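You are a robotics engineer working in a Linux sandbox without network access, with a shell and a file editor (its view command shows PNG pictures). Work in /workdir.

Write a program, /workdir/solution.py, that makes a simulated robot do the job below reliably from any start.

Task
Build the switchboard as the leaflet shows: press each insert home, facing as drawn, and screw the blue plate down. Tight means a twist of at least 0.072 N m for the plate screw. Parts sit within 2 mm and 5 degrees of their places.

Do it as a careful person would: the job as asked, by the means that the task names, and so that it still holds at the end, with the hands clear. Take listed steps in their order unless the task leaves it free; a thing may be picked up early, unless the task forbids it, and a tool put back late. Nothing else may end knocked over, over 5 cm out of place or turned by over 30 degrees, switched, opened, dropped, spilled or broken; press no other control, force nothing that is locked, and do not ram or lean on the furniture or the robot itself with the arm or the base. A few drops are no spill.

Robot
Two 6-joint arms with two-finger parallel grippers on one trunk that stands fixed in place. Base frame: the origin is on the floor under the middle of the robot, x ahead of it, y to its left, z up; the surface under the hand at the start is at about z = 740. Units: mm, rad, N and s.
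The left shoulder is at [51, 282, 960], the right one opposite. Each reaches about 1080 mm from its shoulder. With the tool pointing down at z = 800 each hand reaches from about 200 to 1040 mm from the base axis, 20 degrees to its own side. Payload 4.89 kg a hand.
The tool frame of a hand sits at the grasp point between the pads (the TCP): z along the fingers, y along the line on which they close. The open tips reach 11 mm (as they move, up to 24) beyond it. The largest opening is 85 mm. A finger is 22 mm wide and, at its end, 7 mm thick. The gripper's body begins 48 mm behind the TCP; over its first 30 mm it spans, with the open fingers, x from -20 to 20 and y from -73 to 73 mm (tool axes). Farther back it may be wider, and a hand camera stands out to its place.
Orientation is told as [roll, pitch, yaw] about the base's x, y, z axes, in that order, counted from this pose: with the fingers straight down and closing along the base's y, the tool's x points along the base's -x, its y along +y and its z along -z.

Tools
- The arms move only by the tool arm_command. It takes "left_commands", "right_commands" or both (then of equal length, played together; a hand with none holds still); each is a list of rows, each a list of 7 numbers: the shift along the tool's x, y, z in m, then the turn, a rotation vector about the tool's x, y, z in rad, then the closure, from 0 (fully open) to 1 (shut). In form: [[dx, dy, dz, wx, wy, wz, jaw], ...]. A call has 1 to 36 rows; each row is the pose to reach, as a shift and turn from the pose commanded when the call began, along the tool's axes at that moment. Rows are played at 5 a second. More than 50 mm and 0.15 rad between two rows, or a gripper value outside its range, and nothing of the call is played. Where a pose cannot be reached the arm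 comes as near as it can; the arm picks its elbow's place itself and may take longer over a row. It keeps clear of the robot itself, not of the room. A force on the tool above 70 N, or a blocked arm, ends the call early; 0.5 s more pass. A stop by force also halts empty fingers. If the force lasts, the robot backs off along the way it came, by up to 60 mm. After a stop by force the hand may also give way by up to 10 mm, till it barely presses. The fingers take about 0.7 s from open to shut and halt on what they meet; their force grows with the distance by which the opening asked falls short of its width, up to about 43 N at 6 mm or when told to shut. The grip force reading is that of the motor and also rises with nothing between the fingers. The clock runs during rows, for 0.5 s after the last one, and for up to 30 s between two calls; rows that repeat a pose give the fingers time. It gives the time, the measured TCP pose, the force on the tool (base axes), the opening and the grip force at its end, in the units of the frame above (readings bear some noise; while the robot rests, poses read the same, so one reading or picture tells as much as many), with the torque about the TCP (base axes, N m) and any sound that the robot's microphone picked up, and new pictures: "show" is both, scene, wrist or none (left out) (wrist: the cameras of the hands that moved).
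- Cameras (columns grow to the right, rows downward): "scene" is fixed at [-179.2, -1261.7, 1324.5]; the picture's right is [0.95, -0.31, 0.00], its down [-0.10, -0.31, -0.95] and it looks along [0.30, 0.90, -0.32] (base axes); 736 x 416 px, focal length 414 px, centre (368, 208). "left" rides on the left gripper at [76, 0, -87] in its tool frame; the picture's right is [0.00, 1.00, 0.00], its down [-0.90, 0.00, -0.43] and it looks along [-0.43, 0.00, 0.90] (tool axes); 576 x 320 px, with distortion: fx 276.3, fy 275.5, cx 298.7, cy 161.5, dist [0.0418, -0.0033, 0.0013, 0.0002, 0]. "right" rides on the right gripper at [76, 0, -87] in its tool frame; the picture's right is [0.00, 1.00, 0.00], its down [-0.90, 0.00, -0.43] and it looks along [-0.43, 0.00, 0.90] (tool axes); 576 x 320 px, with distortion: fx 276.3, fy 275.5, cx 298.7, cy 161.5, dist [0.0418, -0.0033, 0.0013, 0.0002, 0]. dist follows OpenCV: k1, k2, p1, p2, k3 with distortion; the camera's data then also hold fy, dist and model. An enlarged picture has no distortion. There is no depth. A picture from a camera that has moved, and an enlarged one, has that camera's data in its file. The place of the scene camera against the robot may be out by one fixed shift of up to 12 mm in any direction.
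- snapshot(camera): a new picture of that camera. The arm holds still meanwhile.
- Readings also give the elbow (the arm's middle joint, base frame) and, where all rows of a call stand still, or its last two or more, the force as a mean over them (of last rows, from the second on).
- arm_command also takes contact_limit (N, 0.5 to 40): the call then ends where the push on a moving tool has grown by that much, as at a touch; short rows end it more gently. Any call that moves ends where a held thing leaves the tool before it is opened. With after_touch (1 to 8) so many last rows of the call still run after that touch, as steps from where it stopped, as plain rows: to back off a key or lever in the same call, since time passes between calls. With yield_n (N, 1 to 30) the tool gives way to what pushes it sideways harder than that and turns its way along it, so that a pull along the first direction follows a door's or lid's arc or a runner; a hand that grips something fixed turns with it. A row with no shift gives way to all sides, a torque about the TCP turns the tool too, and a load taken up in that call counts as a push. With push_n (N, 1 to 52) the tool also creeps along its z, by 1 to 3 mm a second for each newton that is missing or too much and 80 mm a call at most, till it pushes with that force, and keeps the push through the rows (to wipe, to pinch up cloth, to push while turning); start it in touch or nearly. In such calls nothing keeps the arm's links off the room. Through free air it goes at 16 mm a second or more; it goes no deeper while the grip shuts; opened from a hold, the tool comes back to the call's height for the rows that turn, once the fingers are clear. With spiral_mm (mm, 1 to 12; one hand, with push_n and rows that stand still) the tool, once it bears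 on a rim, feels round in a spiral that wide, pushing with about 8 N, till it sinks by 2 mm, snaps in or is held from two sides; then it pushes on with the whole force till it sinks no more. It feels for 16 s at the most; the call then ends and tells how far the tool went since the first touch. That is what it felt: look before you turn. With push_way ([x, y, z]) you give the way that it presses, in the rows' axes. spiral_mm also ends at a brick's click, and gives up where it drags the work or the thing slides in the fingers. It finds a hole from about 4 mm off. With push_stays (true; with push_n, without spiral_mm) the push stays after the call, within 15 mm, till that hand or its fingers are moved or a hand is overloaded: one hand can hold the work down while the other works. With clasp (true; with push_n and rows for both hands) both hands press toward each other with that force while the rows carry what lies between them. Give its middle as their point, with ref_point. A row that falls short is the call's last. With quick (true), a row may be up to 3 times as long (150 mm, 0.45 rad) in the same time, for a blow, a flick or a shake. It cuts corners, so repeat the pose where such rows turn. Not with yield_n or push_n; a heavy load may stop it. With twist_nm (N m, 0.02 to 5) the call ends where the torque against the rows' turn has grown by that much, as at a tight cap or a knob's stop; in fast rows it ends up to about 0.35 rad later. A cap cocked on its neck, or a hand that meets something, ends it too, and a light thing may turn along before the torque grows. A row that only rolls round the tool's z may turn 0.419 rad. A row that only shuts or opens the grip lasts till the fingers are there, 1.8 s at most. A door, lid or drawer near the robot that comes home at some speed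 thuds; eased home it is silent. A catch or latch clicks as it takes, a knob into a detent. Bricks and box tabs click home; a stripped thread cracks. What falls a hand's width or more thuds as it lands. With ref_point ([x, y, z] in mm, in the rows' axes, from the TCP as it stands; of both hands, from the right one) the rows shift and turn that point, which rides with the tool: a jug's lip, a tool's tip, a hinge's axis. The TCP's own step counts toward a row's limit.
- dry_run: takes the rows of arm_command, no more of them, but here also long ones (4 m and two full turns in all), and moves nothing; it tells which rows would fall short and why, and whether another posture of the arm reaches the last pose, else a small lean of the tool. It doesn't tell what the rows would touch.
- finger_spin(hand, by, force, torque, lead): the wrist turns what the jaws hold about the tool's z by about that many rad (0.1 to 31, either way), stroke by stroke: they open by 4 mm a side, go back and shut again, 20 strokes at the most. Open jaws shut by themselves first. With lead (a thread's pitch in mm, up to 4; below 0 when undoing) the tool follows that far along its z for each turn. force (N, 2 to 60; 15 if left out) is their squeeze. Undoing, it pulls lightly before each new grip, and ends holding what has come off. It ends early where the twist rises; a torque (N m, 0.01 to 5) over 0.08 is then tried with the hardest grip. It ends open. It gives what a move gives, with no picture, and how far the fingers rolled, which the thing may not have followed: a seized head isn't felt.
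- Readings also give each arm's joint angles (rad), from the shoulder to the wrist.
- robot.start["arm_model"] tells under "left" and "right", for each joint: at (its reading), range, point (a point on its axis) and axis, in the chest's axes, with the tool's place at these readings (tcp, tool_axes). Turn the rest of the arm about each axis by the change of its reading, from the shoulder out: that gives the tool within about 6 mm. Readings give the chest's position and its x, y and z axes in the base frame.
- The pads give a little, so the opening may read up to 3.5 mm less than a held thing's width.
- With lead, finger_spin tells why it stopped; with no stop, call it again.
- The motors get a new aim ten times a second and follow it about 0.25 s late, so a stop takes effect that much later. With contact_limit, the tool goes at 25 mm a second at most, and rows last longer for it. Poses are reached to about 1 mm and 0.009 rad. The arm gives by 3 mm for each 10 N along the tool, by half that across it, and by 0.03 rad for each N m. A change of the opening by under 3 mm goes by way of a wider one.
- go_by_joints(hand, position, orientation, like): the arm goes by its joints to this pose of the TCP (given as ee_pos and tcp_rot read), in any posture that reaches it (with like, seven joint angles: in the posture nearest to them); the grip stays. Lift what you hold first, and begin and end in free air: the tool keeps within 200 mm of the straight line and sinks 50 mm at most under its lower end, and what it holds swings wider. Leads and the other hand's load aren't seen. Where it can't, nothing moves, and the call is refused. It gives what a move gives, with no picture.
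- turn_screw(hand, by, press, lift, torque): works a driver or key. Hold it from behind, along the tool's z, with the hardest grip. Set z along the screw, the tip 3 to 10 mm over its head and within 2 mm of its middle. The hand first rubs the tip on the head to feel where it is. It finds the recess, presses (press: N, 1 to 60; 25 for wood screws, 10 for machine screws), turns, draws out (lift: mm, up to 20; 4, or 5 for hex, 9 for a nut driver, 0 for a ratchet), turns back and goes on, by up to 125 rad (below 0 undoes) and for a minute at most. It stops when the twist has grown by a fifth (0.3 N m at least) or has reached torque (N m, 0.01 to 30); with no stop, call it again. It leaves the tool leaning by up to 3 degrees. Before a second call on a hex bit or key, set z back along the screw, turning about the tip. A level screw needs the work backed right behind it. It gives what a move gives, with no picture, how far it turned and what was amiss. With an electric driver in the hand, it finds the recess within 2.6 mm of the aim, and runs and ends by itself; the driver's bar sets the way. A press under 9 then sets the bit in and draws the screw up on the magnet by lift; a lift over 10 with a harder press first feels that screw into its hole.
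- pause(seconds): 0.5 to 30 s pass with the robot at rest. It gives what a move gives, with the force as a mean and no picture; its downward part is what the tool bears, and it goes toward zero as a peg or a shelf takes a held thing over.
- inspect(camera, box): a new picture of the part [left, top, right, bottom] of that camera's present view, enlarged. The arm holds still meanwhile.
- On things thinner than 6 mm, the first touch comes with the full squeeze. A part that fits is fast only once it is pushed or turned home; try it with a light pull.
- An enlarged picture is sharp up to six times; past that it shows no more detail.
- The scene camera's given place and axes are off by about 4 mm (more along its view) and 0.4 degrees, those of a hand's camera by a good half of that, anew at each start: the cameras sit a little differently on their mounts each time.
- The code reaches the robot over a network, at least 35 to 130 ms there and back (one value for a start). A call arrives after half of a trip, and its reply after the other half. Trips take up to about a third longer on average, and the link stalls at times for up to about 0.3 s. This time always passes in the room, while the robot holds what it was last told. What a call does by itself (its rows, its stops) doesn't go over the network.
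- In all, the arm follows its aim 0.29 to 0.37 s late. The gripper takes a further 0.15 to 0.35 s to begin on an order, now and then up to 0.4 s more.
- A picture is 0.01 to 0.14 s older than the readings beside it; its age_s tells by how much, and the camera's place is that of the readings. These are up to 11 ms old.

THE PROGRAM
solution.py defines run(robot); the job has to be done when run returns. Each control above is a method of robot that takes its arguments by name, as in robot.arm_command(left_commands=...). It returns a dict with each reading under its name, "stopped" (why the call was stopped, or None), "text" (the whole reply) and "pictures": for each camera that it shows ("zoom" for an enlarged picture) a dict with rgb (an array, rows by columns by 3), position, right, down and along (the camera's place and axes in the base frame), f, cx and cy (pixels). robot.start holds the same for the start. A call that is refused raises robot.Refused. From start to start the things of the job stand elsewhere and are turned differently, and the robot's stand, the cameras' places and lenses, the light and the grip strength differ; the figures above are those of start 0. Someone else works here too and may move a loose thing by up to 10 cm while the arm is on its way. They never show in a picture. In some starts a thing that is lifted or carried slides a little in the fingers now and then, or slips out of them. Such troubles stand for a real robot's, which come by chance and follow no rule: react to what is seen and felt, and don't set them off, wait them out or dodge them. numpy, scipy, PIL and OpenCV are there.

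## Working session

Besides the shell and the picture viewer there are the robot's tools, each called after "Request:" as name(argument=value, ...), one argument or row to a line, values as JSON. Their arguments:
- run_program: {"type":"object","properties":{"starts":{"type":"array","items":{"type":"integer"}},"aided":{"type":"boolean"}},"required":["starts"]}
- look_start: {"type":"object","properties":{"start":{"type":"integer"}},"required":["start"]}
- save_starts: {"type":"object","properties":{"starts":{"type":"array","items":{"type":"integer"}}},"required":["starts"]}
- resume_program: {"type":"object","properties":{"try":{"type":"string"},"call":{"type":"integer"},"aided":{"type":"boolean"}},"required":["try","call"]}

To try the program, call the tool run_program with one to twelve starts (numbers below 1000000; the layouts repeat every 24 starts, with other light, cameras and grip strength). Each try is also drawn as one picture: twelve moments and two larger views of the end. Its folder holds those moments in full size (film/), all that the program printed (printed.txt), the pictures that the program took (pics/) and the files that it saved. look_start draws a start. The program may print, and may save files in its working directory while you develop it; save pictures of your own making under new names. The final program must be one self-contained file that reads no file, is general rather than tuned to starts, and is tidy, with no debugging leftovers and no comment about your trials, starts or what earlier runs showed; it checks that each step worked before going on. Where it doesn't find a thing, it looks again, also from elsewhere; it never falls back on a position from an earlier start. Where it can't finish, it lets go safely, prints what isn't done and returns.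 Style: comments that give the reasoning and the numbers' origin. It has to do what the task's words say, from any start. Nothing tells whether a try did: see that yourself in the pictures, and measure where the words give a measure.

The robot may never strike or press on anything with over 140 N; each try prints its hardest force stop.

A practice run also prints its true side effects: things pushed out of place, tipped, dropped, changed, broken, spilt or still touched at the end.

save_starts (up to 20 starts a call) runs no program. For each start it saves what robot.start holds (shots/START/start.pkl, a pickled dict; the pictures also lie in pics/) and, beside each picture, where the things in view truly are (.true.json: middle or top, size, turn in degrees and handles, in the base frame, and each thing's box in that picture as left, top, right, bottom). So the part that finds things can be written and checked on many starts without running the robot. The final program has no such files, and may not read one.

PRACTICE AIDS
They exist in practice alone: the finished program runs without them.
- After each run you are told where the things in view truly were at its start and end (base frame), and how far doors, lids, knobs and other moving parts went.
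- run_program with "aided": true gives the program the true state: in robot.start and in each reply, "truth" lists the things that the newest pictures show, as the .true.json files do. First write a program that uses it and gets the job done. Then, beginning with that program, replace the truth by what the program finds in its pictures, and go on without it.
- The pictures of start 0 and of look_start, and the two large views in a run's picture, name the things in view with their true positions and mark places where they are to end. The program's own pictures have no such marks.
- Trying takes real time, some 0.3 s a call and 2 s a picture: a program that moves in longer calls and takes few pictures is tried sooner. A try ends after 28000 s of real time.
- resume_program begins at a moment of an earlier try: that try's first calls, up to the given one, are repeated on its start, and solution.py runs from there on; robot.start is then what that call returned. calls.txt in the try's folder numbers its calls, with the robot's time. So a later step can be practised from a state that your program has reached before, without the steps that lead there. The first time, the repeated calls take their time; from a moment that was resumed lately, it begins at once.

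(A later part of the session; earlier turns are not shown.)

```bash
cd /workdir && cat src/42_place.py src/45_plan.py
```

```text
# ------------------------------------------------------------------- looking and getting about

class Thing:
    """A loose thing.  While its place is not known, pose tells where to look first."""

    def __init__(self, shape, pose, known=True):
        self.shape, self.pose, self.known = shape, pose, known


class Workplace:
    """What is known of the bench, and how the arms get about and look there."""

    SURE, LIKELY, FAINT = 0.65, 0.45, 0.3       # grades; wrong shapes seldom get over 0.4
    HEADROOM = 10.0                             # kept between a travelling hand and all else

    def __init__(self, robot):
        self.arms = Arm(robot, "right"), Arm(robot, "left")
        self.busy = self.arms[0]                # one arm works at a time, the other is parked
        self.bench = Bench()
        self.chance = np.random.default_rng(0)
        self.base = None                        # the base's pose
        self.fitted = []                        # shapes with their seats in the base's frame
        self.loose = []

    def board(self):
        if self.base is None:
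            return []
        return [(BASE, self.base)] + [(shape, self.base @ seat) for shape, seat in self.fitted]

    def scene(self, without=None):
        return self.board() + [(thing.shape, thing.pose) for thing in self.loose
                               if thing.known and thing is not without]

    # ---- getting about

    def skyline(self):
        """The height to keep over, 12 mm wide of things; a stray insert may stand anywhere."""
        heights = np.maximum(self.bench.heights(self.scene()), self.bench.clutter)
        return self.bench.grown(np.maximum(heights, TABLE + REGULATOR.size[2]), 12) + self.HEADROOM

    def sunk(self, points, layer):
        """How far the points lie under a layer of heights, at the most."""
        return float((self.bench.under(layer, points) - points[:, 2]).max())

    def route(self, arm, goal):
        """Goes up, over what is in the way, and down.  Under the skyline it feels its way."""
        skyline, goal = self.skyline(), arm.drawn_in(goal)
        poses, lifts = [arm.pose, *arm.path(arm.pose, goal, 30.0)], []
        for pose in poses:
            points = arm.body(pose, max(arm.opening, arm.asked))
            if arm.load:
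                points = np.vstack([points, carry(pose @ arm.held, arm.load.shape.points)])
            lifts.append(max(0.0, self.sunk(points, skyline)))
        levels = np.array([pose[2, 3] for pose in poses]) + lifts
        levels = np.minimum(np.maximum.accumulate(levels),
                            np.maximum.accumulate(levels[::-1])[::-1])
        poses = [arm.drawn_in(shift(z=level - pose[2, 3]) @ pose)
                 for pose, level in zip(poses, levels)]
        # The arm lags and would cut the first corner, so it waits there for two rows.
        arm.move(*poses[:1] * (2 if lifts[0] else 0), *poses, stride=40.0, rest=2)
        if lifts[-1] > self.HEADROOM / 2:
            arm.creep(goal)
        elif lifts[-1]:
            arm.move(goal)

    def park(self, arm):
        if gap(arm.pose, arm.parked)[0] > 30:
            self.route(arm, arm.parked)

    def travel(self, arm, goal):
        self.park(self.arms[arm is self.arms[0]])
        self.busy = arm
        self.route(arm, goal)

    def nearest(self, point):
        """The arm to look at a point with: the one at work, unless it is a long way for it."""
        return min(self.arms, key=lambda arm: max(norm((point - arm.foot)[:2]), 900)
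                   - 40 * (arm is self.busy))

    # ---- looking

    def views_of(self, arm, point, sights, box=None):
        """Pictures of a point.  A sight is the turn from the arm's bearing, slant and distance.

        A sight that is out of reach or too near to something is swung toward the arm.
        """
        skyline, views, outward, laden = self.skyline(), [], arm.bearing(point), bool(arm.load)
        if not laden:
            arm.asked = 85.0                    # wide open, the fingers leave the middle free
        for angle, slant, distance in sights:
            for swing in np.arange(0, 1, 0.08):
                pose = (shift(*point) @ leaning(swing * heading(outward)) @ shift(*-point)
                        @ arm.aim(point, outward + angle, slant, distance))
                if arm.reaches(pose, 10) and self.sunk(arm.body(pose, 85), skyline) <= 0:
                    try:
                        self.travel(arm, pose)
                        views.append(arm.look(box, 20))
                    except Trouble as trouble:
                        if laden:
                            raise
                        print(f"While looking round: {trouble}.")
                        self.busy.rise(40)
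                    break
        return views

    def overview(self, arm, x, y, distance):
        point = np.array([x, y, TABLE])
        return self.views_of(arm, point, [(-arm.bearing(point), 0.2, distance)])

    def board_shape(self):
        """The base with all that is in it, as one shape."""
        board = Shape("board", BASE.size)
        for shape, seat in (BASE, np.eye(4)), *self.fitted:
            board.merge(shape, seat[:3, 3])
        return board

    def track_board(self, views, reach=6.0):
        """Each push shifts the board a little, so its pose is taken anew.  Tells if it shows."""
        board, others = self.board_shape(), self.scene()[len(self.board()):]
        pose = sweep(views, board, self.base, reach, reach / 80, others)
        pose, grade = fit(views, board, pose, (3, 3, 0.7, 0, 0, 0.03), others=others)
        if grade > self.LIKELY:
            self.base = pose
        return grade > self.LIKELY

    def find_board(self, arm):
        """Looks for the board from high up, from one place after the other."""
        board = self.board_shape()
        for y, x in itertools.product((-100, -400, 200, -650, 450), (760, 1000, 520)):
            for view in self.overview(arm, x, y, 450):
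                places = scan([Evidence(view, [])], board, shift(z=TABLE),
                              np.array([x - 250, y - 350]), np.array([x + 300, y + 350]), 8)
                found = [recognise([view], board, pose, [], 12) for pose, _ in places]
                pose, grade = max(found, key=lambda result: result[1], default=(None, 0))
                if grade > self.SURE:
                    self.base = pose
                    return
        raise Trouble("the wooden base was not found")

    def measure(self, thing):
        """Looks at a thing from close by; from all round unless it stands upright."""
        shape, pose = thing.shape, thing.pose
        upright = is_level(shape, pose) and tilt_of(pose) < 0.1
        sights = [(angle, 0.35 if upright else 0.5, max(190, 1.1 * shape.size.max()))
                  for angle in ((-0.8, 0.8) if upright else (-2.3, -0.8, 0.8, 2.3))]
        point = middle(shape, pose)
        views = self.views_of(self.nearest(point), point, sights, corners(shape, pose))
        if not views:
            return 0.0
        thing.pose, grade = recognise(views, shape, pose, self.scene(thing), 7)
        if shape is SCREW and not upright:      # any dark rim may pass for its shank
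            grade += 0.3 if max(ripple(view, thing.pose) for view in views) > 1.5 else -0.3
        return grade * self.is_vacant(thing)

    def is_vacant(self, thing):
        """Whether the thing, less a skin of 3 mm, is clear of the bench and of known things."""
        core = []
        for low, high in thing.shape.boxes():
            if high[2] - low[2] > 1:
                skin = np.minimum(3 + 0.15 * (high - low) * is_round(thing.shape), (high - low) / 2)
                core += itertools.product(*np.linspace(low + skin, high - skin, 3).T)
        core = carry(thing.pose, core)
        for shape, pose in self.scene(thing):
            points, boxes = carry(inverse(pose), core)[:, None], shape.boxes()
            if ((points > boxes[:, 0]) & (points < boxes[:, 1])).all(2).any():
                return False
        return core[:, 2].min() > TABLE - 1.5

    def guesses(self, views, shape, point):
        """Poses near a point where the views may show a shape, lying anyhow; the best first."""
        scene, low, high = self.scene(), point[:2] - 150, point[:2] + 150
        evidence = [Evidence(view, scene, shape is SCREW) for view in views]
        ways = resting(shape)
        allowed = functools.partial(self.bench.under, self.bench.may_hold(shape))
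        poses = [pose for way in ways for pose, _ in
                 scan(evidence, shape, shift(z=TABLE) @ way, low, high, 8 // len(ways), allowed)]
        # It may also lean on other things or lie on the board, where something odd shows.
        spots = grid_of(low, high, 3.0, TABLE)
        spots[..., 2] = self.bench.under(self.bench.grown(self.bench.heights(scene), 4), spots)
        odd, free = np.array([item.read(item.odd, spots + UP * shape.size.min() / 2)
                              for item in evidence]).transpose(1, 0, 2, 3)
        spots = spots[((odd * free).sum(0) > 0.5 * free.sum(0) + 0.1)
                      & (self.bench.under(self.bench.bare, spots) > 0)]
        if len(spots):
            poses += breed(evidence, shape, spots, self.chance)
        found = [recognise(views, shape, pose, scene, 4) for pose in poses]
        found = [(pose, grade) for pose, grade in found
                 if grade > self.FAINT and self.is_vacant(Thing(shape, pose))]
        if not found:
            return []
        gain = gains(evidence, shape, np.array([pose for pose, _ in found]))
        # Edges and colours count alike; a level pose is likelier than a tilted one.
        worth = [grade + 0.7 * share + 0.1 * is_level(shape, pose)
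                 for (pose, grade), share in zip(found, gain / abs(gain).max())]
        # A screw's head mirrors the bench, so a screw that stands explains little.
        return [found[k][0] for k in np.argsort(worth)[::-1] if gain[k] > 0 or shape is SCREW]

    def seek(self, thing):
        """Looks for a thing where it was last, then farther and farther round."""
        shape, last = thing.shape, middle(thing.shape, thing.pose) * [1, 1, 0] + TABLE * UP
        points = grid_of(last[:2] - 880, last[:2] + 880, 220, TABLE).reshape(-1, 3)
        near_bare = self.bench.grown(self.bench.bare * (self.bench.clutter <= TABLE), 80)
        points = sorted((point for point in points if self.bench.under(near_bare, point)),
                        key=lambda point: norm(point - last))
        for point in [last, *points[1:9], last, *points[1:30]]:         # each time from other sides
            first = self.chance.uniform(-0.5, 0.5)
            views = self.views_of(self.nearest(point), point + 15 * UP,
                                  [(first + angle, 0.35, 290) for angle in (-1.9, 0, 1.9)])
            if not views:
                continue
            self.track_board(views)
            best, tried = (self.LIKELY, None), []
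            for pose in self.guesses(views, shape, point):
                if len(tried) < 3 and best[0] < self.SURE and all(
                        gap(pose, other)[0] > 4 for other in tried):
                    tried.append(pose)
                    guess = Thing(shape, pose)
                    best = max(best, (self.measure(guess), guess.pose), key=lambda pair: pair[0])
            if best[1] is not None:
                thing.pose, thing.known = best[1], True
                return
        raise Trouble("it was not found on the bench")

    # ---- the first look round

    def calibrate(self, arm):
        """Five views of the base tell where the camera sits, and where this arm has the base."""
        sights = (0, 0.1, 240), (0, 0.55, 200), (1.5, 0.3, 270), (2.6, 0.15, 230), (-1.5, 0.3, 270)
        for _ in range(3):
            views = self.views_of(arm, carry(self.base, [0, 0, RIM]), sights,
                                  corners(BASE, self.base))
            if len(views) > 2:
                pose, grade = recognise(views, BASE, arm.calibrate(views, self.base), [], 1)
                if grade > self.SURE:
                    if arm is self.arms[0]:
                        self.base = on_table(*pose[:2, 3], yaw_of(pose))
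                    arm.agree(pose[:3, 3], self.base[:3, 3])
                    return
            arm.fix = np.eye(4)
            self.find_board(arm)
        raise Trouble(f"the {arm.side} camera got no good views of the base")

    def survey(self):
        """Finds the board, maps the bench round it, and finds the loose things."""
        self.find_board(self.arms[0])
        views = []
        # A view from 400 mm holds 300 by 500 mm sharply enough; ten of them overlap well.
        for arm, rows in zip(self.arms, ((-20, -270, -520), (230, 480))):
            self.calibrate(arm)
            for x, y in [(-110, y) for y in rows] + [(170, y) for y in rows[::-1]]:
                views += self.overview(arm, *self.base[:2, 3] + (x, y), 400)
        wanted = collections.Counter([PLATE, DRIVER] + [shape for shape, _ in INSERTS] + [SCREW] * 4)
        low, high = self.base[:2, 3] - (300, 620), self.base[:2, 3] + (400, 620)
        for kinds in [shape for shape in wanted if shape is not SCREW], [SCREW]:
            evidence = [Evidence(view, self.scene(), SCREW in kinds) for view in views]
            allowed = self.bench.open & (self.bench.grown(self.bench.heights(self.scene()), 10)
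                                         <= TABLE)
            guesses = []
            for shape in kinds:
                for pose, likeness in scan(evidence, shape, shift(z=TABLE) @ resting(shape)[0],
                                           low, high, 2 * wanted[shape] + 4,
                                           lambda spots: self.bench.under(allowed, spots)):
                    pose, grade = recognise(views, shape, pose, self.scene(), 4)
                    guesses.append((grade + likeness, grade, Thing(shape, pose)))
            guesses.sort(key=lambda guess: -guess[0])
            # What is plain from afar is taken at once.  The rest, and screws and screwdriver, whose
            # tips are a few pixels wide from there, get a close look once the map tells the way.
            for close in False, True:
                for _, grade, thing in guesses:
                    if wanted[thing.shape] and self.is_vacant(thing) and thing not in self.loose:
                        if (self.measure(thing) > self.LIKELY if close and grade > self.FAINT
                                else grade > self.SURE and not is_round(thing.shape)):
                            self.loose.append(thing)
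                            wanted[thing.shape] -= 1
                self.learn(views)
        self.loose += [Thing(shape, self.base, False) for shape in wanted.elements()]

    def learn(self, views):
        scene = self.scene()
        self.bench.learn([Evidence(view, scene) for view in views], scene)


# ------------------------------------------------------------------------------------- grasps

Grasp = collections.namedtuple("Grasp", "tool width toll")     # tool: in the thing's own frame
Plan = collections.namedtuple("Plan", "cost arm grasp seat thing pose skew spot",
                              defaults=[None] * 7)

PAD = 11.0                                      # half a finger's width
SLANT = 0.72                                    # between the fingers and the screwdriver
COLLAR = 112.0                                  # from its tip to where they hold it
PLAY = 8.0                                      # the fingers come in this much wider than a thing
# Width between the pads and height of the finger tips on a thing that is put in place.  The
# tips then stay 2.5 mm over the base's rim, the fuse base and the plate; on a screw they reach
# 2.5 mm under its head, from where it cannot be squeezed out.
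GRIPS = collections.defaultdict(lambda: (WIDE, RIM - FLOOR + 2.5), {
    BRIDGE: (31.8, CAP - FUSE_FLOOR + 3.5), PLATE: (RIB, SHEET + 2.5), SCREW: (9.0, SHANK - 2.5)})


def grasp_at(frame, lean, side, width, depth=0.0, aside=0.0, toll=0.0):
    """A grasp that closes along the frame's y and leans about it, the tips depth past its origin."""
    return Grasp(frame @ turn(y=lean) @ shift(x=aside) @ turn(z=side) @ DOWN
                 @ shift(z=depth - tip_depth(width)), width, toll)


@functools.lru_cache(None)
def final_grasps(shape):
    """Grasps that fit in the board.  Leaning gives 4 mm more reach for each degree."""
    if shape is DRIVER:
        # From behind it cannot be taken off the bench, nor would an upright hand reach the far
        # holes.  Held aslant at its collar, it has its tip in the camera's view; the pads'
        # corners stay 3 mm over the bench.
        return [grasp_at(shift(z=COLLAR), SLANT, math.pi, 26.0, 3.0)]
    width, low = GRIPS[shape]
    grasps = []
    most = 5 if shape is SCREW else 3           # the far holes lie 30 mm beyond the far bays
    for lean, side in itertools.product(np.arange(-most, most + 1) / 10, (0, math.pi)):
        # A screw's flat head is taken near the lower corner of a leaning pad.
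        aside = np.clip(-40 * lean, -8, 8) if shape is SCREW else 0.0
        frame = shift(x=aside, z=low + PAD * abs(math.sin(lean)))
        grasps.append(grasp_at(frame, lean, side, width))
    return grasps


@functools.lru_cache(None)
def other_grasps(shape):
    """Grasps from any side, to fetch a thing nearer or to stand it up."""
    if shape is PLATE:
        return []
    if shape is DRIVER:
        # From above, best at its centre of gravity.  Against a wall there is room for a finger
        # only beside the collar or the shaft, with the hand rolled away.
        return [grasp_at(shift(z=place) @ turn(z=roll), lean, side, width, 7.0 - 7 * abs(roll),
                         toll=0.01 * (150 - place))
                for place, width in ((150, 33.0), (115, 26.0), (88, 5.8), (60, 5.8))
                for lean, roll in ((1.2, 0), (1.5, 0), (1.8, 0), (1.5, -0.35), (1.5, 0.35))
                for side in (0, math.pi)]
    if shape is SCREW:
        # A lying head, by the pad's corner at the bench; in a tight place, by both of its ends.
        ends = shift(z=SCREW.size[2] / 2) @ turn(z=math.pi / 2) @ turn(x=math.pi / 2 - SAG)
        return ([grasp_at(shift(z=SHANK + 1.75), lean, side, 9.0, 2.5, 9.5)
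                 for lean in (0.45, 0.6) for side in (0, math.pi)]
                + [grasp_at(ends, 0, side, SCREW.size[2], 2.5, aside)
                   for aside in (-10, 0, 10) for side in (0, math.pi)])
    grasps = []
    for across, lean in itertools.product((np.eye(4), turn(z=math.pi / 2), turn(x=math.pi / 2)),
                                          np.arange(36) * math.pi / 18):
        # A knob or a rocker counts only where a pad would bear on it.
        size = shape.size if across[2, 1] > 0.5 else np.minimum(shape.size, [99, 99, CAP])
        length, width, height = size @ abs(across[:3, :3])
        skin = 0.5 / max(abs(math.sin(lean)) / length, abs(math.cos(lean)) / height)
        frame = shift(z=size[2] / 2) @ across
        grasps += [grasp_at(frame, lean, side, width, depth, toll=0.03 * (5 - depth))
                   for side in (0, math.pi) for depth in (5, 0, 8 - skin)]
    return grasps


def guises(shape, pose):
    """The poses that cannot be told from this one."""
    if shape is DRIVER:                         # its grasps come from its x, so that is to be up
        return [pose @ turn(z=math.atan2(pose[2, 1], pose[2, 0]))]
    count = 24 if shape is SCREW else shape.facings
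    return [pose @ turn(z=2 * math.pi * k / count) for k in range(count)]


def askew(shape, pose, angle):
    """The pose turned about the upright through the thing's middle."""
    return nudged(pose, np.array([0, 0, 0, 0, 0, angle]), np.eye(3), middle(shape, pose))


def facings(shape, seat, grasp):
    """The ways in which a thing that is held so may sit in its seat."""
    if shape is not SCREW:
        return guises(shape, seat)
    # The nearest insert's corner is 13.7 and 9.7 mm from a hole.  Upright fingers clear it when
    # they close across that line; leaning ones when they point outward.
    outward = math.atan2(math.copysign(9.7, seat[1, 3]), math.copysign(13.7, seat[0, 3]))
    seats = []
    for pose in guises(shape, shift(*seat[:3, 3]) @ turn(z=outward)):
        tool = pose @ grasp.tool
        lean = lean_of(tool)
        if (lean @ heading(outward) > 0 if norm(lean) > 0.01
                else abs(tool[:2, 1] @ heading(outward)) < 0.3):
            seats.append(pose)
    return seats


class Planner(Workplace):
    """Chooses arm and grasp.  Costs are such that setting a thing down on the way counts 2."""

    RELAY = 2.0
    SKEW = 20.0                                 # for each rad that the fingers come in askew
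    UPRIGHTING = 7.0                            # a relay with the hand leaning far, both ways

    def __init__(self, robot):
        super().__init__(robot)
        self.mishaps = []                       # where the hand was when the step at hand failed

    def hazards(self, thing=None):
        """Layers of heights, with the cost of each mm that the hand would sink into them."""
        layers = [(0.1, self.bench.clutter)]    # only guessed
        if thing:
            heights = self.bench.heights(self.scene(thing))
            layers += [(3.0, heights), (0.03, self.bench.grown(heights, 4))]
        return layers

    def strain(self, arm, tool, grasp, hazards):
        """The cost of having the hand at a pose."""
        lean = norm(lean_of(tool))
        if lean > 1.06 or abs(tool[2, 1]) > 0.6 or not (
                arm.reaches(tool) and arm.reaches(tool @ shift(z=-45), -math.inf)):
            return math.inf
        spare, _, roll, _ = arm.posture(shift(z=50) @ tool)
        points = arm.body(tool, grasp.width + PLAY)
        # One failure there may have been chance; two outweigh 0.4 rad of lean.
        doubt = sum(0.7 * max(0, 1 - angle / 0.4) for distance, angle in
                    (gap(tool, pose) for pose in self.mishaps) if distance < 100)
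        return (2 * lean + 3 * abs(tool[2, 1]) + 0.1 * abs(roll) + 0.2 * max(0, 4 - spare) + doubt
                + sum(rate * max(0, self.sunk(points, layer)) for rate, layer in hazards))

    def endings(self, shape, seats):
        """For each arm and final grasp, the cheapest seat."""
        hazards, plans = self.hazards(), []
        for arm, grasp in itertools.product(self.arms, final_grasps(shape)):
            options = [Plan(self.strain(arm, self.base @ pose @ grasp.tool, grasp, hazards),
                            arm, grasp, pose)
                       for seat in seats for pose in facings(shape, seat, grasp)]
            plans.append(min(options, key=lambda plan: plan.cost))
        plans.sort(key=lambda plan: plan.cost + 0.15 * (plan.arm is not self.busy))
        return plans

    def spots_for(self, thing, finisher):
        """Free places for a thing with their costs: near, roomy and in the finisher's reach."""
        radius = norm(corners(thing.shape, resting(thing.shape)[0]).max(0)[:2])
        spots, room = self.bench.free_spots(self.scene(thing), radius + 10)

        def distance(point):
            return np.linalg.norm((spots - point)[:, :2], axis=1)

        costs = (0.001 * (distance(thing.pose[:3, 3]) + distance(self.base[:3, 3]))
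                 + 0.02 * np.maximum(distance(finisher.foot) - 870, 0)
                 + 0.02 * np.maximum(radius + 45 - room, 0))
        return [(costs[k], spots[k]) for k in np.argsort(costs)]

    def resting_place(self, arm, shape, grasp, spots, hazards, ending=None):
        """The cheapest pose in which the hand can leave a thing on the bench, and its cost.

        The screwdriver and a lying screw are next taken aslant, which needs reach and room.
        """
        usual = resting(shape)[0]
        ways = [(self.UPRIGHTING * round(usual[2, 2] - way[2, 2]), way @ turn(z=half))
                for way in resting(shape) for half in (0, math.pi)[:1 + (abs(way[2, 2]) < 0.5)]]
        spots = [(cost, spot) for cost, spot in spots if norm((spot - arm.foot)[:2]) < 940][:8]
        best = math.inf, None
        onward = {DRIVER: final_grasps(DRIVER), SCREW: other_grasps(SCREW)[:4]}.get(shape)
        for toll, way in ways:
            tool = way @ grasp.tool
            for (cost, spot), yaw in itertools.product(spots, np.arange(12) * math.pi / 6):
                if cost + toll + 2 * norm(lean_of(tool)) < best[0] and tool[2, 2] < -0.5:
                    place = shift(*spot) @ turn(z=yaw)
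                    total = cost + toll + self.strain(arm, place @ tool, grasp, hazards)
                    if ending and onward and way[2, 2] < 0.5:
                        total += min(self.strain(ending.arm, place @ way @ then.tool, then, hazards)
                                     for then in onward)
                    best = min(best, (total, place @ way), key=lambda pair: pair[0])
        return best

    def plan(self, shape, endings):
        """The cheapest next move for a thing of that shape: to a seat, or to a better place.

        At the edge of their reach the fingers come in askew, and turn the thing as they close.
        """
        if not endings or endings[0].cost == math.inf:
            raise Trouble("no arm reaches its place")
        best = Plan(math.inf)
        things = {thing: self.hazards(thing) for thing in self.loose if thing.shape is shape}

        def picks(thing, arm, grasp, skew):
            toll = grasp.toll + 0.3 * (arm is not self.busy) + self.SKEW * skew
            return min((Plan(toll + self.strain(arm, askew(shape, pose, angle) @ grasp.tool, grasp,
                                                things[thing]),
                             arm, grasp, None, thing, pose, angle)
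                        for pose in guises(shape, thing.pose) for angle in {skew, -skew}),
                       key=lambda plan: plan.cost)

        skews = 0.0, 0.15, 0.3, 0.45
        for skew, thing, ending in itertools.product(skews, things, endings):
            if self.SKEW * skew + ending.cost < best.cost:
                plan = picks(thing, ending.arm, ending.grasp, skew)
                if plan.cost + ending.cost < best.cost:
                    best = plan._replace(cost=plan.cost + ending.cost, seat=ending.seat)
        rest = self.RELAY + endings[0].cost
        for skew, thing in itertools.product(skews, things):
            if self.SKEW * skew + rest >= best.cost:
                break
            spots = self.spots_for(thing, endings[0].arm)
            for plan in sorted((picks(thing, arm, grasp, skew) for arm in self.arms
                                for grasp in final_grasps(shape) + other_grasps(shape)),
                               key=lambda plan: plan.cost):
                if plan.cost + rest < best.cost:
                    cost, spot = self.resting_place(plan.arm, shape, plan.grasp, spots,
                                                    things[thing], endings[0])
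                    if plan.cost + rest + cost < best.cost:
                        best = plan._replace(cost=plan.cost + rest + cost, spot=spot)
        if not best.arm:
            raise Trouble("no arm can get at it")
        return best
```

```bash
cd /workdir && cat src/50_job.py
```

```text
# ------------------------------------------------------------------------------------ the job

SEATED = RIM + SHEET - SHANK                    # the height of a screw's tip when it is down
STARTED = 4.8                                   # it stands this much higher as its thread takes
RECESS = 3.2                                    # the screwdriver's tip sinks so far into a head
DOWN_LEVEL = HEAD - RECESS                      # its height over the plate in a head that is down
SWEEP = 0.88                                    # to each side: a quarter turn, and the tip's play
PRESS = 6.0                                     # keeps the tip in the recess
TWIST = 0.14                                    # N m: the 0.072 asked, and room for the noise
OVERHEAD = 130.0                                # the screwdriver is turned up and down this high


class Job(Planner):
    """The steps of the leaflet."""

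    TRIES = 12                                  # for each part; a relay uses one up, too

    def __init__(self, robot):
        super().__init__(robot)
        self.tight = 0                          # the count of screws that are
        self.home = None                        # where the screwdriver was first taken
        self.stand = None                       # the base's pose before the first stroke

    # ---- taking and leaving

    def pick(self, plan):
        """Takes a thing.  It may have been moved, so it is looked at all the way down."""
        arm, thing, grasp = plan.arm, plan.thing, plan.grasp
        shape, others, thing.pose = thing.shape, self.scene(thing), plan.pose
        arm.asked = opening = grasp.width + PLAY + 40 * abs(plan.skew)

        def goal(back=0.0):
            return askew(shape, thing.pose, plan.skew) @ grasp.tool @ shift(z=-back)

        self.travel(arm, goal(75))
        pose, grade = recognise([arm.look(corners(shape, thing.pose), 15)], shape, thing.pose,
                                others, 8)
        if grade > self.LIKELY:
            thing.pose = pose
        elif self.measure(thing) < self.LIKELY:
            thing.known = False
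            raise Trouble("it is not where it was seen")
        if plan.seat is None:                   # how it faces does not matter yet
            thing.pose = min(twins(shape, thing.pose), key=lambda twin: gap(twin, plan.pose)[1])
        distance, angle = gap(thing.pose, plan.pose)
        if distance > 10 or angle > 0.3:
            raise Trouble("it lies otherwise than it seemed from afar")
        arm.asked = opening
        self.travel(arm, goal(45))

        thing.known = False                     # from here on, a failure leaves its place in doubt
        if shape is DRIVER and self.home is None:
            self.home = guises(shape, thing.pose)[0]
        arm.creep(goal(1))
        arm.servo(goal(), 0.6, 0.02)
        if not self.follow(arm, thing, others):
            raise Trouble("it is not between the fingers")
        arm.servo(goal(), 1.0, 0.04)
        arm.grip(0)
        if not grasp.width - 4.5 < arm.opening < grasp.width + 3:
            closed = arm.opening
            arm.grip(max(closed, grasp.width) + PLAY)
            raise Trouble(f"the fingers closed to {closed:.0f} mm, not {grasp.width:.0f}")
        # Closing has lined it up with the pads; the picture tells the rest.
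        off = inverse(goal()) @ arm.pose
        thing.pose = arm.pose @ shift(-off[0, 3], 0, -off[2, 3]) @ inverse(grasp.tool)
        self.follow(arm, thing, others, (0.5, 0.5, 0.05, 0, 0, 0.02 * (shape is not SCREW)))
        arm.load, arm.width = thing, grasp.width
        arm.hold(thing.pose)
        if not self.comes_up(arm):
            arm.release(PLAY)
            raise Trouble("it does not come up")

    def follow(self, arm, thing, others, freedom=None):
        """Fits a thing at the fingers anew.  Tells whether it shows, or else should be hidden."""
        view = arm.look(corners(thing.shape, thing.pose))
        if Edges(view, thing.shape, thing.pose, others).trust.sum() < 8:
            return True
        pose, grade = fit([view], thing.shape, thing.pose,
                          freedom or leeway(thing.shape, thing.pose), others=others)
        if grade > self.FAINT:
            thing.pose = pose
        return grade > self.FAINT

    def comes_up(self, arm):
        """A light pull: 4 N is more than any loose part weighs, and less than the board."""
        arm.play(arm.path(arm.pose, shift(z=12) @ arm.pose, 4.0), contact_limit=4.0)
        return not arm.stopped

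    def check_hold(self, arm):
        """A carried thing may have slid down between the pads, or swung about their axis."""
        shape, pose = arm.load.shape, arm.load.pose
        view = arm.look(corners(shape, pose), 10)
        across = np.cross(arm.pose[:3, 1], UP)
        axes = np.array([across, np.cross(UP, across), UP]).T

        def fitted(*freedom):
            return max((fit([view], shape, shift(z=-drop) @ pose, freedom, (3, 1.5, 0.6),
                            self.scene(), axes) for drop in (0, 4)), key=lambda result: result[1])

        if shape is PLATE:
            seen, grade = fitted(1, 1, 3, 0.02, 0.05, 0.02)
        else:
            # One view tells a small thing's tilt only to 0.1 rad and its slide to 1.5 mm, so a
            # tilt has to fit clearly better, and a lesser slide is not believed.
            seen, grade = fitted(0.05, 0.05, 3, 0, 0, 0)
            swung, better = fitted(0.05, 0.3, 3, 0, 0.1, 0)
            if better > grade + 0.15 and gap(swung, pose)[1] > 0.1:
                seen, grade = swung, better
            elif gap(seen, pose)[0] < 1.5:
                return
        if grade > self.LIKELY:
            arm.hold(seen)
            if gap(seen, pose)[1] > 0.2:
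                raise Trouble("it has swung in the fingers")

    def bear(self, arm, force, **options):
        """Goes down till the push is borne and the hand sinks no more."""
        for _ in range(5):
            height = arm.pose[2, 3]
            arm.push(force, 10, **options)
            if height - arm.pose[2, 3] < (1.0 if arm.force[2] > force / 2 else 0.4):
                return
        raise Trouble("nothing bears it")

    def set_down(self, arm, pose):
        thing = arm.load
        if thing.shape is DRIVER:               # it is turned down over its place, not the board
            arm.rise(max(TABLE + OVERHEAD - corners(DRIVER, thing.pose)[:, 2].min(), 0))
            above = shift(z=OVERHEAD) @ pose @ inverse(arm.held)
            self.travel(arm, shift(*(above - arm.pose)[:2, 3]) @ arm.pose)
            self.travel(arm, above)
        self.travel(arm, shift(z=55) @ pose @ inverse(arm.held))
        (self.check_driver if thing.shape is DRIVER else self.check_hold)(arm)
        low = shift(z=12 if thing.shape is DRIVER else 4) @ pose @ inverse(arm.held)
        arm.creep(low)
        arm.servo(low, 2, 0.05)
        self.bear(arm, 3)
        arm.release(PLAY)
        arm.move(arm.pose @ shift(z=-30), stride=6.0)
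        thing.pose, thing.known = shift(*(thing.pose - pose)[:2, 3]) @ pose, True

    def recover(self):
        """Leaves what is held on a free place, or at its home, and gets the hand clear."""
        arm = self.busy
        for _ in range(3):
            try:
                if arm.load:
                    grasp = Grasp(inverse(arm.held), arm.width, 0.0)
                    cost, spot = self.resting_place(arm, arm.load.shape, grasp,
                                                    self.spots_for(arm.load, arm),
                                                    self.hazards(arm.load))
                    if arm.load.shape is DRIVER and self.homing(arm, grasp).cost < cost + self.RELAY:
                        spot = self.homing(arm, grasp).seat
                    if spot is None:
                        break
                    self.set_down(arm, spot)
                arm.rise(40)
                return
            except Trouble as trouble:
                print(f"While getting clear: {trouble}")
        if arm.load:                            # no free place could be had: where it is, then
            arm.push(3, 36)
            arm.release(PLAY)
        arm.rise(40)

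    # ---- putting in place

    def over(self, arm, seat, height):
        """The tool's pose that has the load that high over its seat."""
        return shift(z=height) @ self.base @ seat @ inverse(arm.held)

    def height_over(self, arm, seat):
        return arm.pose[2, 3] - self.over(arm, seat, 0)[2, 3]

    def sight_board(self, arm):
        """Takes the board's pose from where the hand is.  Gives the view, or None if the board
        was not close to where it had been."""
        view = arm.look()
        if self.track_board([view]):
            return view
        if not self.track_board([view], 25):
            self.find_board(arm)
        return None

    def bring(self, arm, seat, height):
        """Carries the load over its seat, and looks at both from there.  Gives the view."""
        for _ in range(3):
            self.travel(arm, self.over(arm, seat, height))
            self.check_hold(arm)
            view = self.sight_board(arm)
            if view:
                return view
        raise Trouble("the board does not show under the hand")

    def snaps(self, arm, seat):
        """Presses the load home.  Its catch takes about 10 N and is heard; failing that, a light
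        pull tells.  Giving way sideways lets the bay's walls centre it; where it stands on top
        of them, 10 mm up, it feels round for the bay."""
        for attempt, force in enumerate((12, 12, 20)):
            if attempt and self.height_over(arm, seat) > 6:
                arm.push(12, 6, spiral_mm=3)
            else:
                arm.push(force, 12, yield_n=2)
            if "snap" in arm.text:
                return True
        arm.ease()
        return not self.comes_up(arm)

    def press_in(self, arm, seat):
        for _ in range(3):
            # From 50 mm it clears all that is in the base; from 14 mm its foot is 3 mm over the
            # bay's walls.
            first = self.bring(arm, seat, 50)
            arm.move(self.over(arm, seat, 45))
            arm.creep(self.over(arm, seat, 18))
            self.track_board([first, arm.look()], 2)
            arm.move(self.over(arm, seat, 14), stride=3.0)
            arm.servo(self.over(arm, seat, 14), 0.5, 0.008)
            if self.snaps(arm, seat):
                arm.release(6)
                return
            arm.rise(30)
        raise Trouble("it does not snap in")

    def lay_plate(self, arm, seat):
        """Its windows have 0.9 mm of play round the inserts, which stand up to 22 mm over it."""
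        for _ in range(4):
            first = self.bring(arm, seat, 45)
            arm.move(self.over(arm, seat, 35))
            arm.creep(self.over(arm, seat, 25))
            self.track_board([first, arm.look()], 2)
            arm.servo(self.over(arm, seat, 24), 0.4, 0.004, 8)
            arm.play(arm.path(arm.pose, self.over(arm, seat, 13), 4.0), contact_limit=3.0)
            if not arm.stopped:
                arm.servo(self.over(arm, seat, 13), 0.4, 0.004, 8)
            self.bear(arm, 6, yield_n=1)
            if self.height_over(arm, seat) > 6:
                arm.push(6, 6, spiral_mm=3)
            if self.height_over(arm, seat) < 3:
                arm.release(3.5)                # the inserts leave the fingers no more room
                return
            arm.rise(30)
        raise Trouble("it does not go down over the inserts")

    def start_screw(self, arm, seat):
        """Its tip goes 11.7 mm into the hole before the thread takes."""
        for _ in range(3):
            self.bring(arm, seat, SHANK + 30)
            arm.move(self.over(arm, seat, SHANK + 24))
            arm.creep(self.over(arm, seat, SHANK + 3))
            arm.servo(self.over(arm, seat, SHANK + 2), 0.3, 0.05, 10)
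            self.bear(arm, 3, yield_n=1)
            for _ in range(2):                  # on the plate's rim, then on the base's
                if self.height_over(arm, seat) > STARTED + 4:
                    arm.push(4, 6, spiral_mm=3)
            if abs(self.height_over(arm, seat) - STARTED) <= 4:
                arm.release(4)
                return
            arm.rise(30)
        raise Trouble("it does not find its hole")

    def use(self, shape, endings, work):
        """Takes a thing of that shape and does the work with it; after a failure, anew."""
        self.mishaps = []
        for _ in range(self.TRIES):
            for thing in self.loose:
                if thing.shape is shape and not thing.known:
                    self.seek(thing)
            try:
                plan = self.plan(shape, endings())
                self.pick(plan)
                if plan.seat is not None:
                    work(plan.arm, plan.seat)
                    return plan
                self.set_down(plan.arm, plan.spot)
            except Trouble as trouble:
                print(f"The {shape.name}: {trouble}; trying again.")
                self.mishaps.append(self.busy.pose)
                self.recover()
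        raise Trouble(f"the work with the {shape.name} failed again and again")

    def install(self, shape, seats):
        """Gets a thing of that shape into one of the seats.  Gives the seat."""
        plan = self.use(shape, lambda: self.endings(shape, seats),
                        {PLATE: self.lay_plate, SCREW: self.start_screw}.get(shape, self.press_in))
        self.loose.remove(plan.thing)
        self.fitted.append((shape, shift(z=STARTED * (shape is SCREW)) @ plan.seat))
        plan.arm.rise(30)
        return plan.seat

    # ---- the screwdriver

    def upright(self, arm, spot, height, swing=0.0):
        """The screwdriver's pose with its tip that high over a spot of the plate.  The hand is on
        the arm's side of it, swung round it by that angle."""
        point = carry(self.base, [*spot, RIM + SHEET + height])
        return shift(*point) @ turn(z=arm.bearing(point) + math.pi + swing)

    def poised(self, arm, *where):
        return self.upright(arm, *where) @ inverse(arm.held)

    def tip_height(self, arm):
        return arm.load.pose[2, 3] - self.base[2, 3] - RIM - SHEET

    def check_driver(self, arm):
        """It may have slid down between the pads, or swung about their axis."""
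        pose, view = arm.load.pose, arm.look(corners(DRIVER, arm.load.pose))
        starts = [nudged(pose, np.array([0, 0, -drop, 0, swing, 0]), pose[:3, :3],
                         middle(DRIVER, pose)) for drop in (0, 5) for swing in (0, -0.07, 0.07)]
        seen, grade = max((fit([view], DRIVER, start, (1, 0.3, 3, 0.02, 0.05, 0), (3, 1.5, 0.6),
                               self.scene(), pose[:3, :3], strictly) for start in starts),
                          key=lambda result: result[1])
        if grade > self.FAINT:
            arm.hold(seen)
        return grade > self.FAINT

    def sight_tip(self, arm):
        """Fits the tip, and the corner of the board under it, in one enlarged picture.  Tells
        whether the tip was within 3 mm of its place; a slide would look just like a swing."""
        pose = arm.load.pose
        view = arm.look(pose[None, :3, 3], 28)
        seen, grade = fit([view], DRIVER, pose, (0.1, 0.1, 0.01, 0.02, 0.05, 0), (2.5, 1.2, 0.5),
                          self.scene(), pose[:3, :3], lambda marks, outline: marks)
        if grade < self.LIKELY:
            return False
        arm.hold(seen)
        view.blinds.append((DRIVER, seen))
        base, grade = fit([view], self.board_shape(), self.base, (1, 1, 0.01, 0, 0, 0.002))
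        if grade > self.LIKELY:
            self.base = base
        return gap(seen, pose)[0] < 3

    def lower_tip(self, arm, by):
        """A picture tells only the line on which the tip lies.  Takes it to be that much lower on
        this line: the screwdriver has slid along its axis and swung about its middle."""
        pose = arm.load.pose
        line, axis = (pose - arm.pose @ arm.mount @ arm.fix)[:3, 3], pose[:3, 2]
        way = -by * line / line[2]
        change = np.append(way @ axis * axis, np.cross(way, axis) / (DRIVER.size[2] / 2))
        arm.hold(nudged(pose, change, np.eye(3), middle(DRIVER, pose)))

    def find_tip(self, arm, hole):
        """Touches the plate beside a screw, which tells how far the tip stands out."""
        spot = hole[0] - math.copysign(15, hole[0]), hole[1]
        for _ in range(3):
            self.travel(arm, self.poised(arm, spot, 45))
            if not self.check_driver(arm):
                raise Trouble("it does not show in the fingers as it was taken")
            if self.sight_board(arm):
                break
        arm.move(self.poised(arm, spot, 40))
        arm.creep(self.poised(arm, spot, 12))
        arm.play(arm.path(arm.pose, self.poised(arm, spot, -8), 1.5), contact_limit=2.0)
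        if not arm.stopped:
            raise Trouble("its tip does not meet the plate")
        self.lower_tip(arm, self.tip_height(arm))
        self.sight_tip(arm)
        # 7 mm on, the pads climb the handle's cone; 0.15 rad on, the tip leaves the picture.
        slide, swing = gap(arm.held, inverse(final_grasps(DRIVER)[0].tool))
        if swing > 0.15 or slide > math.hypot(7, COLLAR * swing):
            raise Trouble("it has shifted too far in the fingers")

    def wind_back(self, arm, hole, height):
        """Lifts the tip to that height, and only then swings to where a stroke starts.  Under the
        push the hand has given 0.45 mm for each newton."""
        height += 0.45 * max(arm.force[2], 0)
        lift, pose = height - self.tip_height(arm), arm.load.pose
        start = wrap(yaw_of(pose) - arm.bearing(pose[:3, 3]) - math.pi)
        swings = np.linspace(start, SWEEP, math.ceil(abs(SWEEP - start) / arm.SWING) + 1)
        arm.play([shift(z=share * lift) @ arm.pose for share in (0.5, 1, 1, 1)]
                 + [self.poised(arm, hole, height, swing) for swing in (*swings, SWEEP)])

    def stroke(self, arm, hole):
        """Turns a screw on by a quarter turn, swinging the hand round the screwdriver.  Tells
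        whether the screw bore the twist."""
        arm.servo(self.poised(arm, hole, self.tip_height(arm), SWEEP), 0.6, 0.05, 3)
        arm.push(PRESS, 6)
        if self.tip_height(arm) < -1:
            return False
        # Each push swings the screwdriver in the pads a little, so the hand draws it back.  That
        # may drag the board along, so the hand also leans toward where the board first stood.
        pose = arm.load.pose
        back = np.clip(0.5 + 40 * (norm(lean_of(inverse(arm.held))) - SLANT), -1.5, 2.0)
        homeward = np.clip(0.08 * (self.stand - self.base)[:2, 3], -1.2, 1.2)
        tip = shift(*pose[:3, 3]) @ turn(z=yaw_of(pose))
        arm.press(PRESS, [shift(*homeward * share) @ tip @ turn(z=-2 * SWEEP * share)
                          @ shift(x=back * share) @ inverse(tip) @ arm.pose
                          for share in np.arange(1, 14) / 13], twist_nm=TWIST)
        return "torque" in arm.stopped

    def tighten(self, arm, index):
        """Runs a screw down, till it has borne the twist in two strokes running.

        The height of the tip tells that it is in the recess.  Where it is far off what the
        strokes so far should give, the tip is found anew.
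        """
        hole, since, stops = self.fitted[index][1][:2, 3], 0, 0
        for _ in range(60):                     # it takes 25 strokes
            if not since:
                self.find_tip(arm, hole)
                level = STARTED + DOWN_LEVEL
            if arm.opening < arm.width - 2:     # its axis has passed the edge of the pads
                raise Trouble("it is working out of the fingers")
            self.wind_back(arm, hole, level + RECESS + 3.5)
            if not self.sight_tip(arm):
                since = 0
                continue
            stopped = self.stroke(arm, hole)
            height = self.tip_height(arm)
            level = max(level - PITCH / 4, DOWN_LEVEL) if since else height
            if abs(height - level) > 1.2 or not 0.3 < level < STARTED + DOWN_LEVEL + 1:
                since = stops = 0
                continue
            self.lower_tip(arm, (height - level) / 2)
            self.fitted[index] = SCREW, shift(*hole, SEATED + max(level - DOWN_LEVEL, 0))
            stops = (stops + 1) * stopped
            since = (since + 1) % 10 or stopped
            if stops > 1:
                arm.move(shift(z=15) @ arm.pose, stride=4.0)
                if level > DOWN_LEVEL + 2:
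                    raise Trouble(f"a screw binds {level - DOWN_LEVEL:.1f} mm over the plate")
                return
        raise Trouble("a screw does not come tight")

    def drivers(self):
        """The arms that can swing the screwdriver round the next screw, as endings."""
        grasp, hazards = final_grasps(DRIVER)[0], self.hazards()
        plans = [Plan(max(self.strain(arm, self.upright(arm, HOLES[self.tight], height, swing)
                                      @ grasp.tool, grasp, hazards)
                          for height in (0, 15) for swing in (-SWEEP, 0, SWEEP)),
                      arm, grasp, np.eye(4)) for arm in self.arms]
        return sorted((plan for plan in plans if plan.cost < math.inf), key=lambda plan: plan.cost)

    def drive(self, arm, _):
        """The strokes work the screwdriver along the pads, so each screw gets a fresh grip."""
        arm.rise(OVERHEAD)
        self.tighten(arm, self.tight - len(HOLES))
        self.tight += 1
        self.recover()

    def homing(self, arm, grasp):
        """The cheapest way to lay the screwdriver where it was first taken, as an ending.  At
        the edge of reach it may lie 20 mm and 0.4 rad off."""
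        hazards, plans = self.hazards(), []
        for way in np.zeros(2), *(20 * heading(k * math.pi / 4) for k in range(8)):
            for angle in np.arange(-4, 5) / 10:
                pose = shift(*way) @ askew(DRIVER, self.home, angle)
                off_bare = 1 - self.bench.under(self.bench.bare, carry(pose, DRIVER.points)).mean()
                cost = (self.strain(arm, pose @ grasp.tool, grasp, hazards) + 0.1 * norm(way)
                        + self.SKEW * abs(angle) + 20 * off_bare)
                plans.append(Plan(cost, arm, grasp, pose))
        return min(plans, key=lambda plan: plan.cost)

    def put_back(self):
        """Fetches the screwdriver home if it had to be left elsewhere."""
        thing = next(thing for thing in self.loose if thing.shape is DRIVER)
        if (not thing.known or norm(middle(DRIVER, thing.pose) - middle(DRIVER, self.home)) > 30
                or thing.pose[:3, 2] @ self.home[:3, 2] < math.cos(0.45)):
            self.use(DRIVER, lambda: sorted(
                (self.homing(arm, grasp) for arm in self.arms for grasp in other_grasps(DRIVER)),
                key=lambda plan: plan.cost), self.set_down)

    # ---- the whole

    def faults(self):
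        """Looks at the board from three sides.  Gives the parts that do not show in their seats."""
        centre = carry(self.base, [0, 0, RIM])
        views = self.views_of(self.nearest(centre), centre,
                              [(angle, 0.35, 250) for angle in (-1.5, 0, 1.5)],
                              corners(BASE, self.base))
        self.track_board(views)
        parts, faults = self.board(), []
        for index, (shape, pose) in enumerate(parts[1:]):
            seen, grade = fit(views, shape, pose, (1, 1, 3, 0, 0, 0.03), (4, 2, 1),
                              parts[:index + 1] + parts[index + 2:])
            if shape is not SCREW and (grade < self.FAINT or gap(seen, pose)[0] > 2.5):
                faults.append(index)
        return faults

    def build(self):
        self.survey()
        for shape, seat in INSERTS:
            self.install(shape, [seat])
        for index in self.faults():
            print(f"The {self.fitted[index][0].name} does not show as home.")
        self.install(PLATE, [shift(z=RIM)])
        # The plate has more play than the screws, so all four are started before any is tightened.
        free = [shift(x, y, SEATED) for x, y in HOLES]
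        while free:
            used = self.install(SCREW, free)
            free = [seat for seat in free if gap(seat, used)[0] > 1]
        self.fitted[-len(HOLES):] = [(SCREW, shift(*hole, SEATED + STARTED)) for hole in HOLES]
        self.stand = self.base
        while self.tight < len(HOLES):
            self.use(DRIVER, self.drivers, self.drive)
        self.put_back()
        for index in self.faults():
            print(f"Not done: the {self.fitted[index][0].name} does not show as home.")


def run(robot):
    job = Job(robot)
    try:
        job.build()
    except Trouble as trouble:
        left = [thing.shape.name for thing in job.loose] if job.loose or job.fitted else ["all"]
        print(f"Stopped: {trouble}.  Not put in: {', '.join(left) or 'nothing'}.  "
              f"Screws tight: {job.tight} of 4.")
    try:
        job.recover()
        for arm in job.arms:
            job.park(arm)
    except Trouble as trouble:
        print(f"The hands are not parked: {trouble}.")
```

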